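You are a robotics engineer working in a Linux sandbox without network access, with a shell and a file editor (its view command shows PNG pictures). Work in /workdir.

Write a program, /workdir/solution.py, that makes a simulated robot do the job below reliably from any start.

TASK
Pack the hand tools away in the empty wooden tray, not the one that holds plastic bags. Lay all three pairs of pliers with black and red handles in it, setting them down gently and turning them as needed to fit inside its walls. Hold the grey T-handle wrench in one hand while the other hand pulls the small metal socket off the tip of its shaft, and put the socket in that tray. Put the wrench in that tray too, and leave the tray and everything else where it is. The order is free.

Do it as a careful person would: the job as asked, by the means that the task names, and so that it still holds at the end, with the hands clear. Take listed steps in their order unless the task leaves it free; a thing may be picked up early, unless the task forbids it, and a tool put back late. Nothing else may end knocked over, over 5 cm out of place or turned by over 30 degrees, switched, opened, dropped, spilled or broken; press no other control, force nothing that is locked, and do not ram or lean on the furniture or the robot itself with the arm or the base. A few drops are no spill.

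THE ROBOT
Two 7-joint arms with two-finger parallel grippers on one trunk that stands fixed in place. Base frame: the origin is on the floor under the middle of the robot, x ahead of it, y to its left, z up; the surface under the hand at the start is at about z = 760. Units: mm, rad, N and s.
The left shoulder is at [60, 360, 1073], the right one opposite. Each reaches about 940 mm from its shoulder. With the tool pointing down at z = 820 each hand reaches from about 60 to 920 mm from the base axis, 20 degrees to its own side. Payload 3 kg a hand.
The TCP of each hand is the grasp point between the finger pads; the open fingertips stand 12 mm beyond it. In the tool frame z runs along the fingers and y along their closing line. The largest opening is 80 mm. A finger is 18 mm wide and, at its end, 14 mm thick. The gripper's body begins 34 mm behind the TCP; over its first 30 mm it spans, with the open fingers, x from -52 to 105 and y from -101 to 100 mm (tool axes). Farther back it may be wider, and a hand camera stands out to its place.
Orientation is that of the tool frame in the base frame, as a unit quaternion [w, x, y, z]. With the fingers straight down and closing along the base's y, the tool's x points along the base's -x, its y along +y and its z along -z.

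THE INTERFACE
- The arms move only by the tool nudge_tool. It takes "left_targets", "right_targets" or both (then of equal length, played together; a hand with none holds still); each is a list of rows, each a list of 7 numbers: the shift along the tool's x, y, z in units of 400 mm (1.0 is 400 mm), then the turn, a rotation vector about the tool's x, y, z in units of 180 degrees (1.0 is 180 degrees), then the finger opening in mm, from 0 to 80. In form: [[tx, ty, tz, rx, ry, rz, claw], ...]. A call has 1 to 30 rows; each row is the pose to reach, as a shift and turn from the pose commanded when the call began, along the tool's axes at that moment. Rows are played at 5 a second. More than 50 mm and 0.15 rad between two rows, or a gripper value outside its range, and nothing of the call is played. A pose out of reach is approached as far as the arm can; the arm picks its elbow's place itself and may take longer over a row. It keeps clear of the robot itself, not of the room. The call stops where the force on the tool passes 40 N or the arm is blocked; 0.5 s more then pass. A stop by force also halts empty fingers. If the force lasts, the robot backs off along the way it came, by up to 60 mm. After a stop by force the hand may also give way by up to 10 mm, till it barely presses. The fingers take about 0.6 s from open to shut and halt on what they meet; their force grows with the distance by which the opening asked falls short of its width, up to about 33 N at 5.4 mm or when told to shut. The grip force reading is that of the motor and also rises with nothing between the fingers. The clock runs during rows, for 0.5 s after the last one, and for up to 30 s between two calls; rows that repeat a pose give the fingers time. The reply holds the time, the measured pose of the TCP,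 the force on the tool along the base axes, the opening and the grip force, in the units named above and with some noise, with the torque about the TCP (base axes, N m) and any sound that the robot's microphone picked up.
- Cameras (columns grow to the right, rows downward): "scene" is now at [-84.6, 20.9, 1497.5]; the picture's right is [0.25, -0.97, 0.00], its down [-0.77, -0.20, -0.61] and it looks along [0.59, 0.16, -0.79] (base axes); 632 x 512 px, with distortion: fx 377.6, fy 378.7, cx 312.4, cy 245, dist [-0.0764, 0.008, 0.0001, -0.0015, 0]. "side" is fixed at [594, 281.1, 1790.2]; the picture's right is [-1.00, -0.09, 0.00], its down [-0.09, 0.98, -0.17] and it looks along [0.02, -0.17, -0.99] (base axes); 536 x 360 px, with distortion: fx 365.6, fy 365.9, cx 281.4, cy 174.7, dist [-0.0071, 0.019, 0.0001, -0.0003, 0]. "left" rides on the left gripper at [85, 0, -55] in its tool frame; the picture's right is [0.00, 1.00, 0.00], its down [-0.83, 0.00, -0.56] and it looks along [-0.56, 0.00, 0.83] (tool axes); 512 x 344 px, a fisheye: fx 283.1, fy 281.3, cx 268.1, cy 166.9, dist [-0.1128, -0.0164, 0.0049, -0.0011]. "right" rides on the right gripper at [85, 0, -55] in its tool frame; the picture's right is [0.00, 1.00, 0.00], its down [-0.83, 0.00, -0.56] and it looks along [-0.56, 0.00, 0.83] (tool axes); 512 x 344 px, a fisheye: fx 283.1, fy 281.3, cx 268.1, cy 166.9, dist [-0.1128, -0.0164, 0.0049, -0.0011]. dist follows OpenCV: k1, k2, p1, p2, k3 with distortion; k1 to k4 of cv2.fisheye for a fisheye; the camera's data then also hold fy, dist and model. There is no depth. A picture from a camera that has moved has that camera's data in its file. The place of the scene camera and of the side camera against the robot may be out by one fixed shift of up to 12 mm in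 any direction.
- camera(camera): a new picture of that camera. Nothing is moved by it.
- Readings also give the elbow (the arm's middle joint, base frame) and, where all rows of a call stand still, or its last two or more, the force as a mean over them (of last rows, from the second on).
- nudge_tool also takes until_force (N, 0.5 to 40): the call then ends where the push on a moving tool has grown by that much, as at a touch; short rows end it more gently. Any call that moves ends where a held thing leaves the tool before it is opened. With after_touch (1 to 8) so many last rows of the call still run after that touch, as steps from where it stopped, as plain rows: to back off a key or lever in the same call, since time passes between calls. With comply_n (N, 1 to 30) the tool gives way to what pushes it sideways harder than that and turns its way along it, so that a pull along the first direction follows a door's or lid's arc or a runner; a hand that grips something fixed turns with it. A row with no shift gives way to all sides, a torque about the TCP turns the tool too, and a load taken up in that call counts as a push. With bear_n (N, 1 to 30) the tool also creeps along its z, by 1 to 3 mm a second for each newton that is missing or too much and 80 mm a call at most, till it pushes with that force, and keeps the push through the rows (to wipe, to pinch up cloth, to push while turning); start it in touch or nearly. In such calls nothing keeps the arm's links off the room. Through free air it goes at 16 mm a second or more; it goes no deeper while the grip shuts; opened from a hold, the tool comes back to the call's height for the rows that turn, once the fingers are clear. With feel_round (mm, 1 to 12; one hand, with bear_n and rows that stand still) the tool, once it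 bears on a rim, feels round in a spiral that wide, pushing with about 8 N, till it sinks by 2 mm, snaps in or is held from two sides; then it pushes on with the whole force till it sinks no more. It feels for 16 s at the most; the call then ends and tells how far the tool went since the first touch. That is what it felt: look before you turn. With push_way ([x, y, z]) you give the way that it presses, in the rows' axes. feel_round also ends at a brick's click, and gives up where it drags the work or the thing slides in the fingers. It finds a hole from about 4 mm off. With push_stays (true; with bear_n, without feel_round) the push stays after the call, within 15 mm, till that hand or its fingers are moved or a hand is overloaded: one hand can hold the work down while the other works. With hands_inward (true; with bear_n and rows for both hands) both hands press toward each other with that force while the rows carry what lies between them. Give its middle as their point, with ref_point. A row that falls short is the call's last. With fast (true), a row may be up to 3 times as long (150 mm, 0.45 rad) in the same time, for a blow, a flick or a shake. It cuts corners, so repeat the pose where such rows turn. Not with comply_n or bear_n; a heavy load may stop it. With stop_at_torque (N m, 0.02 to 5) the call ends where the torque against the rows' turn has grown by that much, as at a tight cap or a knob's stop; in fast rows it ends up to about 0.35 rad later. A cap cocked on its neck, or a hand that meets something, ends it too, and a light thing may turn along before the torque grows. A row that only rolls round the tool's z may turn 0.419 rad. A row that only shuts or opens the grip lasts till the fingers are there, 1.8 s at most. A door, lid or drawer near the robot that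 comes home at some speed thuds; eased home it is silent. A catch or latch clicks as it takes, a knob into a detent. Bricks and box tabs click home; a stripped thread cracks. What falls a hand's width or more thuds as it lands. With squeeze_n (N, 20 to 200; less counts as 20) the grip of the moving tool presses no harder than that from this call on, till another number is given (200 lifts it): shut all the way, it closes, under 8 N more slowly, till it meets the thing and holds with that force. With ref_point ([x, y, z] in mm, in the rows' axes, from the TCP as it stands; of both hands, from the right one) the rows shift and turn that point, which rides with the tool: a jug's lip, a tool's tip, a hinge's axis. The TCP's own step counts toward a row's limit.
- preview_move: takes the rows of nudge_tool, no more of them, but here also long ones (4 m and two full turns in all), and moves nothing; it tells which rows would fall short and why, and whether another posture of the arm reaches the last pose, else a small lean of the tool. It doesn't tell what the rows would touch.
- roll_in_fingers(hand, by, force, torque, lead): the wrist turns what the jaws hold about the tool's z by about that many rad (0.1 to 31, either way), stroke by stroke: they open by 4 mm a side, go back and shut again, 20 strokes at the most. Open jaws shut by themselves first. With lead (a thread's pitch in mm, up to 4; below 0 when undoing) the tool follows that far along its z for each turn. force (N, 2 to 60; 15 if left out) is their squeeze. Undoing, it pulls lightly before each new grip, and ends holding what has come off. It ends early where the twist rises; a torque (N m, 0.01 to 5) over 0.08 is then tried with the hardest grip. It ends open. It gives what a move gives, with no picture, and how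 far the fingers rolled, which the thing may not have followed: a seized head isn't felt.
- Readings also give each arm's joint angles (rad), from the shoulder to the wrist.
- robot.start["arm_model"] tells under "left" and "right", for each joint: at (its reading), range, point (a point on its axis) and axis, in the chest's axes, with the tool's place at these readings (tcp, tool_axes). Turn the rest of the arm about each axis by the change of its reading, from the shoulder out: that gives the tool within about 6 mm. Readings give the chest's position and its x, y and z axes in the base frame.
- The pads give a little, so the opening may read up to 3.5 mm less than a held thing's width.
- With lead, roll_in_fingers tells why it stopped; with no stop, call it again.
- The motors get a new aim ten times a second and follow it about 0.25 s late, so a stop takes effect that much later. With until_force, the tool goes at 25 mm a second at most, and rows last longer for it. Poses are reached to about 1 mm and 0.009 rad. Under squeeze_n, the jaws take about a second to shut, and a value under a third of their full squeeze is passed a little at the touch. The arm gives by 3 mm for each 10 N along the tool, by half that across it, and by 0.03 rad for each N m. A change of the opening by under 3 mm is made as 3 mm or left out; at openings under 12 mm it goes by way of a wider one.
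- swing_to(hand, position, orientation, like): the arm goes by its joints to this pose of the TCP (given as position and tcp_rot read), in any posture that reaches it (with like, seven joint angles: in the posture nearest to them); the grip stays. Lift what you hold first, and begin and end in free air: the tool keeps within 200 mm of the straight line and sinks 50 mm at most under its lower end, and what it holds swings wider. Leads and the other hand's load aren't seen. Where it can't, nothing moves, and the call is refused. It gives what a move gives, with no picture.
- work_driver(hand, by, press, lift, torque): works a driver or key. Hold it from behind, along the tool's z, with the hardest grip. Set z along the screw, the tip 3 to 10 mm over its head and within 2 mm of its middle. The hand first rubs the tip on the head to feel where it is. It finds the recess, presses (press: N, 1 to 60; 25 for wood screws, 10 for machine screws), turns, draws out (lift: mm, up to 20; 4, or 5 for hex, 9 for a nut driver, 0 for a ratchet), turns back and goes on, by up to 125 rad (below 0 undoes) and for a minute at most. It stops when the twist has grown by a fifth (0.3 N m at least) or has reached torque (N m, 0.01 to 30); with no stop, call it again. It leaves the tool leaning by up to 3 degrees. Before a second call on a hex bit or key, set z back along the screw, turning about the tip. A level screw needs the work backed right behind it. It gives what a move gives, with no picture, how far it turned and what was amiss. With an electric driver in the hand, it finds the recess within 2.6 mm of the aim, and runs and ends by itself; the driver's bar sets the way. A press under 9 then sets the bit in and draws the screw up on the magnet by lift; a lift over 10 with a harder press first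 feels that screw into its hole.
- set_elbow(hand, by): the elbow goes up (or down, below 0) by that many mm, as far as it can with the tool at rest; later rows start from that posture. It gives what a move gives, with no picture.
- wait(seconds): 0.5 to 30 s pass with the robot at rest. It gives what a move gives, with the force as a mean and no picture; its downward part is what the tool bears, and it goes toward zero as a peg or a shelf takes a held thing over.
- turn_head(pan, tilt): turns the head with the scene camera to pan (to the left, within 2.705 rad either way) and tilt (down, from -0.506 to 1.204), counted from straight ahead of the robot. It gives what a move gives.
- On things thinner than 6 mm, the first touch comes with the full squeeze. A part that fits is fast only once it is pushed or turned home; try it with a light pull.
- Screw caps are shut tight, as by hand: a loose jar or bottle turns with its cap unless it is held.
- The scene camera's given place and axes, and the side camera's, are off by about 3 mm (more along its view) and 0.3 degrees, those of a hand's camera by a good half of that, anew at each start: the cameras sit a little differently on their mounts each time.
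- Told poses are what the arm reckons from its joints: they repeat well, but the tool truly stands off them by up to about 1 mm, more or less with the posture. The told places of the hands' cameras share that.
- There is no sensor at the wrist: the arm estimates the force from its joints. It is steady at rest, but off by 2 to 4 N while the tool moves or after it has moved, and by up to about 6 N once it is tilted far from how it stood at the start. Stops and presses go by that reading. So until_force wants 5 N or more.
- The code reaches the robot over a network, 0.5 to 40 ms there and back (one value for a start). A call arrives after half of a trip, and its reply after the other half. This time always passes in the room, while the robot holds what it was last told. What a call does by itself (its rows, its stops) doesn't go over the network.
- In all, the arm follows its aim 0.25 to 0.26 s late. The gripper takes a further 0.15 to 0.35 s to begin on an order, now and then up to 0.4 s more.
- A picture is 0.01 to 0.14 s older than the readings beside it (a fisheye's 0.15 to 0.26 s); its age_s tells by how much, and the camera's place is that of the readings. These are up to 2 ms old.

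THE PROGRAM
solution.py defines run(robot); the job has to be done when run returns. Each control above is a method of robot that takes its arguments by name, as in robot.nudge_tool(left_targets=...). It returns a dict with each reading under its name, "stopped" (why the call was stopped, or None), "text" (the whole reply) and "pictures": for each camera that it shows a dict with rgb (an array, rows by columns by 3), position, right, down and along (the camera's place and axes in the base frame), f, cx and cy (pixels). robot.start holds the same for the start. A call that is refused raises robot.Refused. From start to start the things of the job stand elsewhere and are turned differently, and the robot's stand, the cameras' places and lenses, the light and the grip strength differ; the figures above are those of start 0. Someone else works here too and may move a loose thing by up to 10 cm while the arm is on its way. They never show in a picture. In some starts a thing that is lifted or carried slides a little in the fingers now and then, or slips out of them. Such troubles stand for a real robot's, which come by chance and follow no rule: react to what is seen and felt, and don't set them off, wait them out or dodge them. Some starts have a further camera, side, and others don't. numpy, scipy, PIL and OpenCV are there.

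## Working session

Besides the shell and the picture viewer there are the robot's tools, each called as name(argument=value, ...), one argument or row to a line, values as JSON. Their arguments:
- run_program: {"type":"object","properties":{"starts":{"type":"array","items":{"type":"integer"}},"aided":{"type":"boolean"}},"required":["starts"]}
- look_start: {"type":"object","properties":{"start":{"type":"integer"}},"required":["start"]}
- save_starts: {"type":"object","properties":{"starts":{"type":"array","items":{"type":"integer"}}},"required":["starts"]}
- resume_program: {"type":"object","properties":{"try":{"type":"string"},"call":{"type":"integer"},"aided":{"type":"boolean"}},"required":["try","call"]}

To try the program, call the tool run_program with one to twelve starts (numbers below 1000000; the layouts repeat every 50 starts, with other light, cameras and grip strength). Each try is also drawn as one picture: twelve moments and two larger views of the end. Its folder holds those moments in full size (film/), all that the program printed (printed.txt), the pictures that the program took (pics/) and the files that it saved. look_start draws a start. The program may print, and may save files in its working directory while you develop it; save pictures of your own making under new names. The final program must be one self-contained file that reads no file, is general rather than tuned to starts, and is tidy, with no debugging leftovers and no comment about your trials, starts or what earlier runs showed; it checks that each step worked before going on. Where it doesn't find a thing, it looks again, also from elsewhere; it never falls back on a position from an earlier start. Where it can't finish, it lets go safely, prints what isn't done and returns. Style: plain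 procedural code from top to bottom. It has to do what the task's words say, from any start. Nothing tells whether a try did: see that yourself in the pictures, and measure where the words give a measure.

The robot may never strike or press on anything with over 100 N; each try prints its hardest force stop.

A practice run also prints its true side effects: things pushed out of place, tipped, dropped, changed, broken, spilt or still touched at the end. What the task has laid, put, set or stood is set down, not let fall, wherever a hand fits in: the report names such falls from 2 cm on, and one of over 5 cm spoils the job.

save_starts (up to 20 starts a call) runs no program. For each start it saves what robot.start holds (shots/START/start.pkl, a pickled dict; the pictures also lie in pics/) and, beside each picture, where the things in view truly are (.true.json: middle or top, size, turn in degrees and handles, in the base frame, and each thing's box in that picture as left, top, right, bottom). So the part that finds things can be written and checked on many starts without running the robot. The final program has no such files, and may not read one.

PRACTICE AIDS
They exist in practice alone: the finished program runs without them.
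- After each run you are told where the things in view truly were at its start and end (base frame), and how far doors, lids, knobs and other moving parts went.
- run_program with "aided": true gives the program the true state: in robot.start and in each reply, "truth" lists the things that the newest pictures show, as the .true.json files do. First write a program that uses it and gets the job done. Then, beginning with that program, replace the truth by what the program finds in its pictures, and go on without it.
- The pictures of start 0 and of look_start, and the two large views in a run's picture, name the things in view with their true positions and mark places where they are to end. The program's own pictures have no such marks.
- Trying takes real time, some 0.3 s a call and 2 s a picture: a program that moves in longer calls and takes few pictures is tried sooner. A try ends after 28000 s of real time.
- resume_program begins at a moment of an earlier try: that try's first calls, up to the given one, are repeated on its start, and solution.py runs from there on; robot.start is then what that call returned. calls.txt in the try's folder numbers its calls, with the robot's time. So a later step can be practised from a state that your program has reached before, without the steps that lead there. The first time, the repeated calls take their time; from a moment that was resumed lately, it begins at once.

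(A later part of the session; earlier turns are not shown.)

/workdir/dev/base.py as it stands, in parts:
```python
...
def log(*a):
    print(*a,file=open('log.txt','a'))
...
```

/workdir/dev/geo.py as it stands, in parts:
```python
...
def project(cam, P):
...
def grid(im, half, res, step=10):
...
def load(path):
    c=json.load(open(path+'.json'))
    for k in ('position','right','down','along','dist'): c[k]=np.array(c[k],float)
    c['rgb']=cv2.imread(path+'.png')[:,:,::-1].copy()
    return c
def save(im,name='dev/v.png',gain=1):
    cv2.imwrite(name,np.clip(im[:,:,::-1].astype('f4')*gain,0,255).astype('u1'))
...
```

```bash
cd /workdir; for d in $(ls -d runs/* | tail -3); do echo $d; grep -v 'changed by as' $d/log.txt | cut -c1-150 | sed 's/None//g; s/  */ /g' | tr '\n' '|' | sed 's/|\([lfs][olm][na]\)/\n\1/g'; echo; done
```

```text
runs/008_start1
long-nose pliers -56 0| shut [-56. -0. 7.] [0. 0. 1.] yaw 0 open -0.0 gap 59.1 Fz 1.7| carried [-56. -1. 7.] [0. 0.01 1. ] yaw 0 open -0.0 gap 59.4 Fz -0.3
flat-nose pliers -22 0| shut [ -9. -33. 28.] [ 0.01 -0.02 1. ] yaw -17 open 0.0 gap 0.0 Fz 36.6| carried [ -48. -136. 78.] [-0. 0. 1.] yaw -19 open 0.0 gap 0.0 Fz 0.5
small end pliers -45 0| shut [-43. 10. 20.] [ 0.01 -0. 1. ] yaw -3 open -0.0 gap 0.0 Fz 28.0| carried [-22. -38. 78.] [0. 0.01 1. ] yaw -4 open 0.0 gap 0.0 Fz -1.1
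flat-nose pliers -22 0| shut [-20. -1. 15.] [0.01 0. 1. ] yaw -1 open -0.0 gap 35.4 Fz 14.7| carried [-18. -0. 14.] [-0.02 -0. 1. ] yaw 0 open -0.0 gap 35.1 Fz -1.3|move right [618. -15. 790.] -> [618.7, -15.8, 797.1] F [-2.7, 0.5, 1.0] gap 35.1 44.2 stopped in row 3 (right hand): the force on the tool passed its 
flat-nose pliers -62 17| shut [-63. -13. 7.] [-0. 0. 1.] yaw 4 open 0.7 gap 11.4 Fz 1.9|move right [578. 2. 845.] -> [547.1, 0.9, 843.9] F [-1.4, -0.1, -0.6] gap 0.0 33.7 stopped in row 1 (right hand): the held thing left the tool; the | carried [-27. -6. 77.] [0. 0. 1.] yaw 1 open -0.0 gap 0.0 Fz -0.6
flat-nose pliers 2 0| shut [ 2. -0. 7.] [ 0.01 -0.01 1. ] yaw 0 open -0.0 gap 15.6 Fz 0.9| carried [2. 0. 6.] [ 0.01 -0.01 1. ] yaw 1 open -0.0 gap 15.6 Fz -1.2
small end pliers 0 0| shut [2. 0. 7.] [ 0.01 -0.02 1. ] yaw 1 open -0.0 gap 15.6 Fz 0.1| carried [3. 0. 6.] [ 0.01 -0.01 1. ] yaw 0 open -0.0 gap 15.6 Fz 1.1
small end pliers -25 0|move right [ 624. -133. 774.] -> [631.5, -129.4, 796.4] F [-2.2, -1.9, 4.3] gap 0.0 0.1 stopped in row 1 (right hand): the force on the tool passed i| shut [-14. -22. 29.] [ 0.03 -0.03 1. ] yaw -23 open 0.0 gap 0.0 Fz 4.3| carried [-21. -21. 78.] [-0. -0. 1.] yaw -25 open 0.0 gap 0.0 Fz 1.8
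long-nose pliers 2 0| shut [29. 4. 14.] [0.1 0.02 1. ] yaw -21 open 0.2 gap 0.0 Fz 10.3| carried [29. 4. 78.] [-0. -0. 1.] yaw -22 open 0.2 gap 0.0 Fz -0.6|
runs/008_start16
long-nose pliers -56 0| shut [-56. -0. 7.] [-0. -0. 1.] yaw 0 open -0.0 gap 59.5 Fz 0.7| carried [-56. -1. 8.] [0. 0. 1.] yaw 0 open -0.0 gap 59.5 Fz -0.9
flat-nose pliers -22 0|move right [702. -71. 774.] -> [703.9, -66.8, 787.7] F [-0.9, -0.2, 1.1] gap 5.2 1.3 stopped in row 1 (right hand): the force on the tool passed its l| shut [-19. -8. 20.] [-0. -0.02 1. ] yaw -1 open 0.9 gap 5.2 Fz 1.1| carried [ -55. -109. 79.] [-0. 0. 1.] yaw -1 open 0.9 gap 0.0 Fz -0.6
small end pliers -45 0| shut [-44. 1. 20.] [ 0.01 -0. 1. ] yaw -11 open -0.0 gap 0.0 Fz 22.5| carried [-23. -43. 78.] [ 0.01 -0. 1. ] yaw -6 open 0.0 gap 0.0 Fz -0.5
flat-nose pliers -22 0|move right [693. -95. 774.] -> [695.0, -95.0, 786.6] F [-3.3, 0.2, 3.3] gap 1.4 0.0 stopped in row 1 (right hand): the force on the tool passed its li| shut [-21. -1. 20.] [0. 0. 1.] yaw 0 open -0.0 gap 1.4 Fz 3.3| carried [ -45. -140. 79.] [0. 0. 1.] yaw -22 open 8.1 gap 0.0 Fz -1.4
flat-nose pliers -62 17| shut [-60. -35. 30.] [ 0.01 -0.04 1. ] yaw -2 open 0.0 gap 0.0 Fz 37.6| carried [ -59. -189. 78.] [ 0. -0. 1.] yaw -43 open 0.0 gap 0.0 Fz 0.1
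flat-nose pliers 2 0| shut [ 3. 0. 14.] [0.01 0.01 1. ] yaw -4 open 0.1 gap 15.4 Fz 12.8|move right [ 657. -140. 844.] -> [657.7, -140.7, 843.9] F [-0.5, 0.2, 0.3] gap 0.0 19.9 stopped in row 9 (right hand): the held thing left the tool; | carried [ -33. -163. 72.] [ 0.34 -0.53 -0.78] yaw -45 open 7.0 gap 0.0 Fz -0.5
small end pliers 0 0| shut [1. 0. 7.] [ 0. -0.03 1. ] yaw -1 open -0.0 gap 15.7 Fz 1.3| carried [ 2. -0. 7.] [ 0. -0.02 1. ] yaw 0 open -0.0 gap 15.7 Fz -1.6
small end pliers -25 0| shut [-25. -1. 8.] [-0.21 -0.01 0.98] yaw -1 open -0.0 gap 33.9 Fz 2.6| carried [-24. -1. 7.] [-0.21 -0.01 0.98] yaw -1 open -0.0 gap 33.9 Fz -0.6
long-nose pliers 2 0| shut [3. 0. 8.] [ 0.01 -0.01 1. ] yaw 0 open -0.0 gap 15.7 Fz -0.5| carried [ 2. -0. 8.] [-0. -0.01 1. ] yaw 0 open -0.0 gap 15.7 Fz -2.3|
runs/008_start46
long-nose pliers -56 0| shut [-56. -1. 7.] [0. 0. 1.] yaw 0 open -0.0 gap 59.5 Fz 0.6| carried [-56. -1. 8.] [0.01 0. 1. ] yaw 0 open -0.0 gap 59.5 Fz -1.5
flat-nose pliers -22 0|move right [652. -21. 774.] -> [654.4, -16.9, 787.1] F [-0.3, 1.3, 0.3] gap 8.0 0.6 stopped in row 1 (right hand): the force on the tool passed its li| shut [-20. -6. 20.] [-0. -0.01 1. ] yaw -2 open 0.9 gap 8.0 Fz 0.3| carried [ -56. -108. 77.] [-0. -0. 1.] yaw -2 open 0.9 gap 0.0 Fz 0.1
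small end pliers -45 0| shut [-46. 9. 20.] [ 0.01 -0.01 1. ] yaw -2 open -0.0 gap 0.0 Fz 23.9| carried [-23. -27. 78.] [-0. 0. 1.] yaw 8 open 0.0 gap 0.0 Fz -1.2
flat-nose pliers -22 0|move right [649. -32. 774.] -> [651.5, -30.9, 786.6] F [0.6, -0.1, 2.5] gap 0.0 24.0 stopped in row 1 (right hand): the force on the tool passed its l| shut [-17. -8. 19.] [-0. -0.02 1. ] yaw -3 open 0.0 gap 0.0 Fz 2.5| carried [ -48. -132. 77.] [-0.01 -0. 1. ] yaw -22 open 3.4 gap 0.0 Fz 0.0
flat-nose pliers -62 17| shut [-63. -30. 30.] [ 0.02 -0.04 1. ] yaw 3 open 0.0 gap 0.0 Fz 35.5| carried [ -63. -186. 78.] [ 0. -0. 1.] yaw -42 open 0.0 gap 0.0 Fz 0.8
flat-nose pliers 2 0| shut [ 3. 0. 13.] [ 0.11 -0. 0.99] yaw -1 open 0.0 gap 15.0 Fz 7.9| carried [ 3. -0. 13.] [ 0.11 -0. 0.99] yaw -2 open 0.1 gap 15.0 Fz -0.4
small end pliers 0 0| shut [ 2. -1. 7.] [ 0. -0.01 1. ] yaw -1 open -0.0 gap 15.7 Fz 0.4| carried [ 1. -0. 7.] [ 0. -0.02 1. ] yaw 0 open -0.0 gap 15.7 Fz -0.4
small end pliers -25 0| shut [-17. -21. 30.] [ 0.03 -0.04 1. ] yaw -11 open 0.0 gap 0.0 Fz 34.0| carried [ 7. -46. 77.] [-0. -0. 1.] yaw -39 open 0.0 gap 0.0 Fz 0.0|move right [625. -30. 790.] -> [624.9, -30.0, 799.8] F [-0.2, -0.7, 2.8] gap 9.8 0.1 stopped in row 3 (right hand): the force on the tool passed its l
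long-nose pliers 2 0| shut [ 2. -0. 8.] [-0. 0. 1.] yaw -1 open -0.0 gap 15.7 Fz 0.2| carried [ 2. -1. 7.] [-0. -0. 1.] yaw 0 open -0.0 gap 15.7 Fz -1.3|
```

```bash
cd /workdir
python3 -c "
import pickle,numpy as np,cv2
rows=[]
for s in (1,16,46):
    P=pickle.load(open(f'runs/008_start{s}/pics.pkl','rb'))
    rows.append(np.hstack([P[i][1]['rgb'] for i in (0,3,1,4)]))
cv2.imwrite('dev/v.png',np.vstack(rows)[:,:,::-1])
for s in range(50):
    st=pickle.load(open(f'shots/{s}/start.pkl','rb'))
    print(s,[np.median(st['pictures'][c]['rgb'][60:200,150:380].reshape(-1,3),0).astype(int).tolist() for c in ('left','right')],end='; ')
"
```

```text
0 [[145, 122, 105], [114, 103, 91]]; 1 [[91, 77, 64], [123, 101, 84]]; 2 [[99, 87, 71], [123, 100, 86]]; 3 [[115, 95, 75], [145, 122, 103]]; 4 [[77, 64, 52], [144, 133, 115]]; 5 [[114, 95, 77], [132, 112, 92]]; 6 [[95, 80, 64], [145, 119, 93]]; 7 [[111, 93, 77], [136, 103, 107]]; 8 [[107, 91, 75], [176, 147, 122]]; 9 [[108, 96, 79], [151, 126, 102]]; 10 [[83, 72, 60], [94, 86, 75]]; 11 [[106, 92, 75], [120, 86, 83]]; 12 [[119, 103, 80], [148, 107, 105]]; 13 [[100, 91, 77], [85, 72, 60]]; 14 [[104, 86, 66], [138, 117, 95]]; 15 [[150, 130, 103], [163, 135, 103]]; 16 [[99, 82, 67], [118, 100, 82]]; 17 [[148, 125, 98], [179, 146, 119]]; 18 [[87, 73, 61], [120, 105, 91]]; 19 [[103, 90, 75], [164, 143, 111]]; 20 [[114, 94, 81], [139, 117, 99]]; 21 [[93, 79, 64], [119, 89, 84]]; 22 [[99, 80, 61], [105, 74, 72]]; 23 [[106, 94, 82], [116, 97, 104]]; 24 [[88, 73, 57], [132, 112, 89]]; 25 [[95, 79, 63], [143, 117, 89]]; 26 [[97, 85, 69], [116, 101, 89]]; 27 [[97, 84, 71], [139, 127, 109]]; 28 [[109, 85, 67], [104, 86, 70]]; 29 [[124, 108, 91], [106, 78, 80]]; 30 [[106, 89, 70], [118, 98, 82]]; 31 [[102, 98, 88], [145, 130, 116]]; 32 [[124, 104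, 83], [174, 152, 131]]; 33 [[119, 100, 81], [137, 112, 93]]; 34 [[76, 65, 57], [109, 83, 74]]; 35 [[136, 123, 105], [196, 162, 126]]; 36 [[125, 105, 88], [115, 87, 81]]; 37 [[92, 75, 62], [120, 107, 96]]; 38 [[106, 91, 72], [179, 143, 108]]; 39 [[113, 95, 77], [105, 83, 89]]; 40 [[94, 80, 65], [142, 117, 96]]; 41 [[88, 71, 54], [109, 94, 81]]; 42 [[109, 97, 80], [148, 130, 108]]; 43 [[105, 86, 73], [120, 99, 79]]; 44 [[126, 108, 90], [160, 122, 112]]; 45 [[124, 109, 94], [137, 100, 115]]; 46 [[107, 85, 63], [112, 96, 81]]; 47 [[118, 106, 88], [139, 124, 106]]; 48 [[122, 102, 85], [139, 123, 107]]; 49 [[91, 80, 68], [104, 84, 74]]; 
```

View /workdir/dev/v.png

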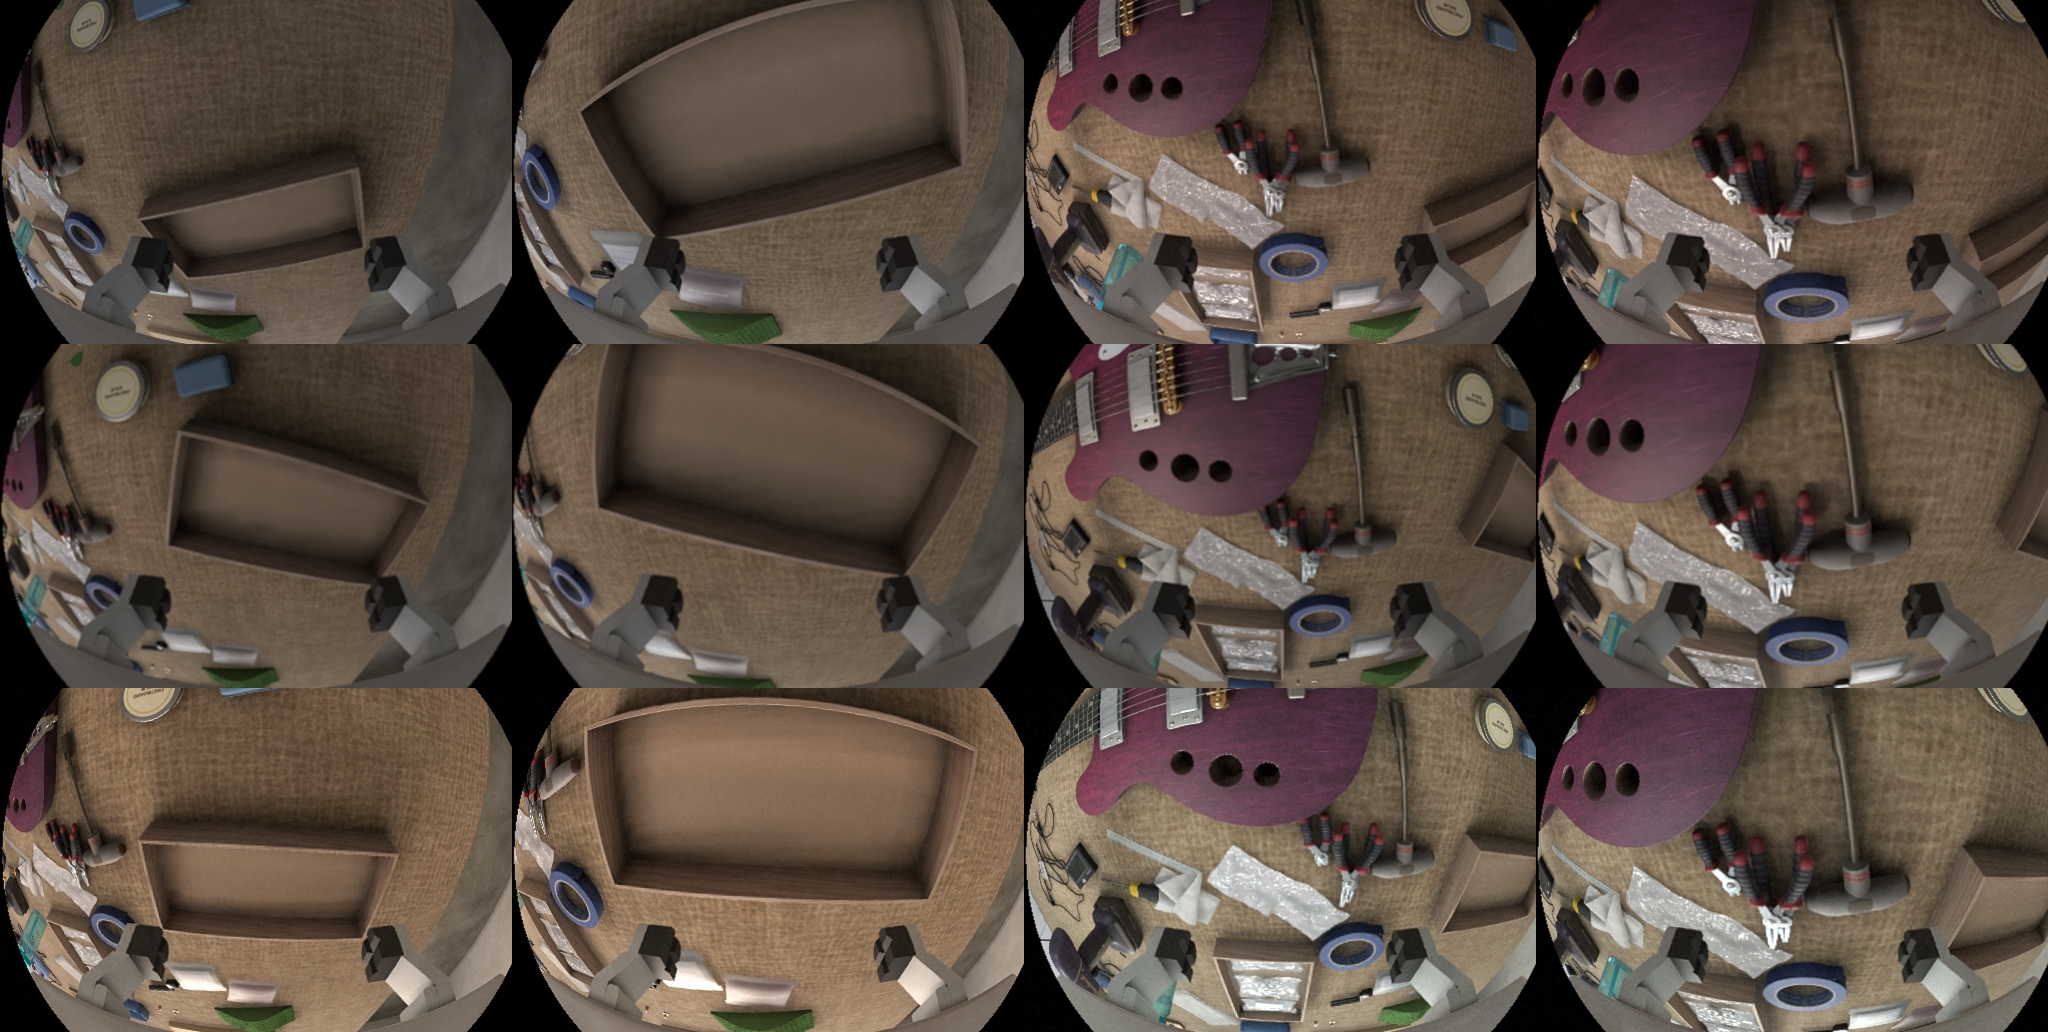

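```bash
cd /workdir; python3 -c "
import pickle,numpy as np,cv2
rows=[]
for s,i in ((1,4),(16,1),(46,4),(16,0)):
    P=pickle.load(open(f'runs/008_start{s}/pics.pkl','rb'))
    im=cv2.GaussianBlur(P[i][1]['rgb'].astype('f4'),(0,0),0.8)
    l=np.log(im+8)
    L=l.mean(2); a=l[...,0]-l[...,1]; b=l[...,1]-l[...,2]
    m=[np.median(x[20:220,100:420]) for x in (L,a,b)]
    print(m)
    g=lambda x,s: np.repeat(np.clip(128+x*s,0,255).astype('u1')[...,None],3,2)
    rows.append(np.hstack([g(L-m[0],140),g(a-m[1],400),g(b-m[2],600),g(a+b-m[1]-m[2],350)]))
cv2.imwrite('dev/v.png',np.vstack(rows)[:,:,::-1])
"
```

```text
[np.float32(4.2815776), np.float32(0.2062614), np.float32(0.20528793)]
[np.float32(4.3662605), np.float32(0.17745149), np.float32(0.1242609)]
[np.float32(4.5026674), np.float32(0.13200545), np.float32(0.1997683)]
[np.float32(4.179042), np.float32(0.17168117), np.float32(0.19073796)]
```

View /workdir/dev/v.png

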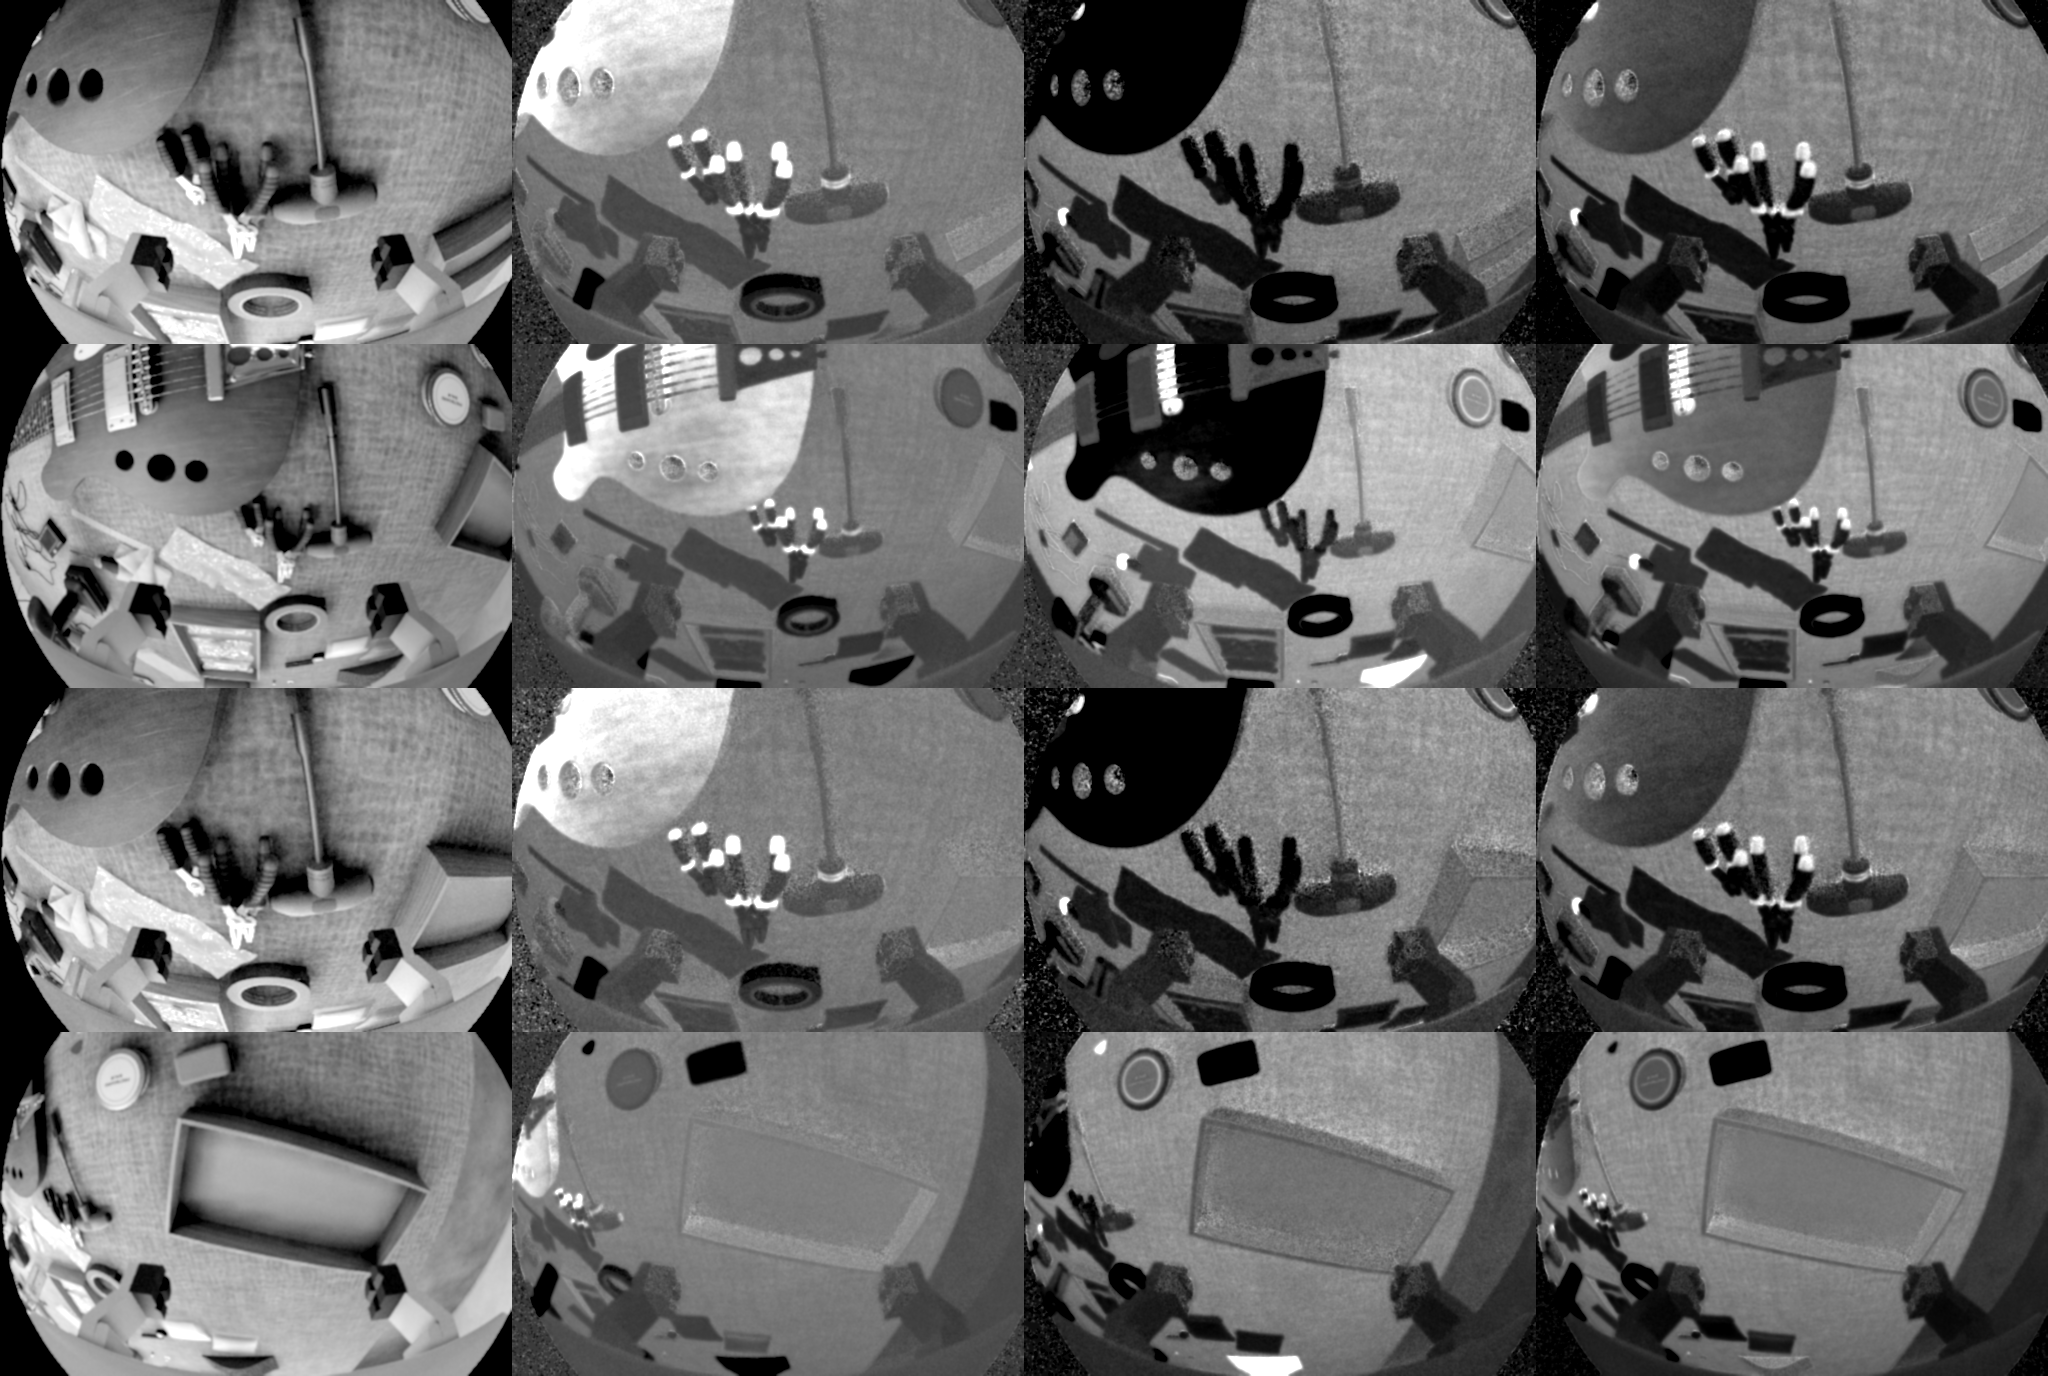

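```bash
cd /workdir
cat > dev/avg.py <<'E'
import sys; sys.path.insert(0,'dev')
from geo import *
import glob
acc={}
for f in glob.glob('runs/008*/pics.pkl'):
    for i,(c,cam,truth,rd) in enumerate(pickle.load(open(f,'rb'))):
        T={t['name']:t for t in truth if 'centre' in t}
        im=cam['rgb'].astype('f4'); l=np.log(im+8); L=l.mean(2); a=l[...,0]-l[...,1]; b=l[...,1]-l[...,2]
        m=[np.median(x[20:220,100:420]) for x in (L,a,b)]
        F=np.dstack([L-m[0],a-m[1],b-m[2]])
        for n in ('long-nose pliers','flat-nose pliers','small end pliers','t-handle wrench','nut socket'):
            if n not in T or (n=='long-nose pliers' and T[n]['centre'][2]>770) or (n[0]=='f' and i<8): continue
            if 'pliers' in n:
                if n+' handle' not in T or T[n+' handle']['now']>1 or T[n]['tilt']>2: continue
                p=np.array(T[n+' handle']['pivot'])+[0,0,.4]; yaw=T[n]['yaw']
            else: p=np.array(T[n]['centre']); yaw=T[n]['yaw']+90
            d=p-cam['position']
            if np.linalg.norm(d)>260 or np.linalg.norm(d)<130: continue
            H=(100,55); res=.2
            A,B=np.meshgrid(np.arange(-H[0],H[0],res),np.arange(H[1],-H[1],-res)); cs,sn=np.cos(np.radians(yaw)),np.sin(np.radians(yaw))
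            P=np.stack([p[0]+A*cs-B*sn,p[1]+A*sn+B*cs,p[2]+A*(0.03 if n[0] in 'tn' else 0)],-1)
            u,v,ok=project(cam,P); ok&=(v>3)&(v<225)&(u>60)&(u<470)
            q=P-cam['position']; ok&=(-q[...,2]/np.linalg.norm(q,axis=-1)>0.78)
            o=cv2.remap(F,u.astype('f4'),v.astype('f4'),cv2.INTER_CUBIC)
            s=acc.setdefault(n,[0,0,0]); s[0]=s[0]+o*ok[...,None]; s[1]=s[1]+ok; s[2]+=1
ims=[]
for n,(S,W,k) in acc.items():
    M=S/np.maximum(W,1)[...,None]; print(n,k)
    im=np.dstack([128+M[...,1]*250,128+M[...,0]*80,128+M[...,2]*400])
    ims.append(grid(np.clip(im,0,255).astype('u1'),H,res))
    np.save('dev/avg_'+n[:4]+'.npy',M)
ims.append(ims[0]*0)
save(np.vstack([np.hstack(ims[i:i+2]) for i in (0,2,4)]))
E
python3 dev/avg.py
```

```text
small end pliers 54
t-handle wrench 56
nut socket 71
long-nose pliers 59
flat-nose pliers 41
```

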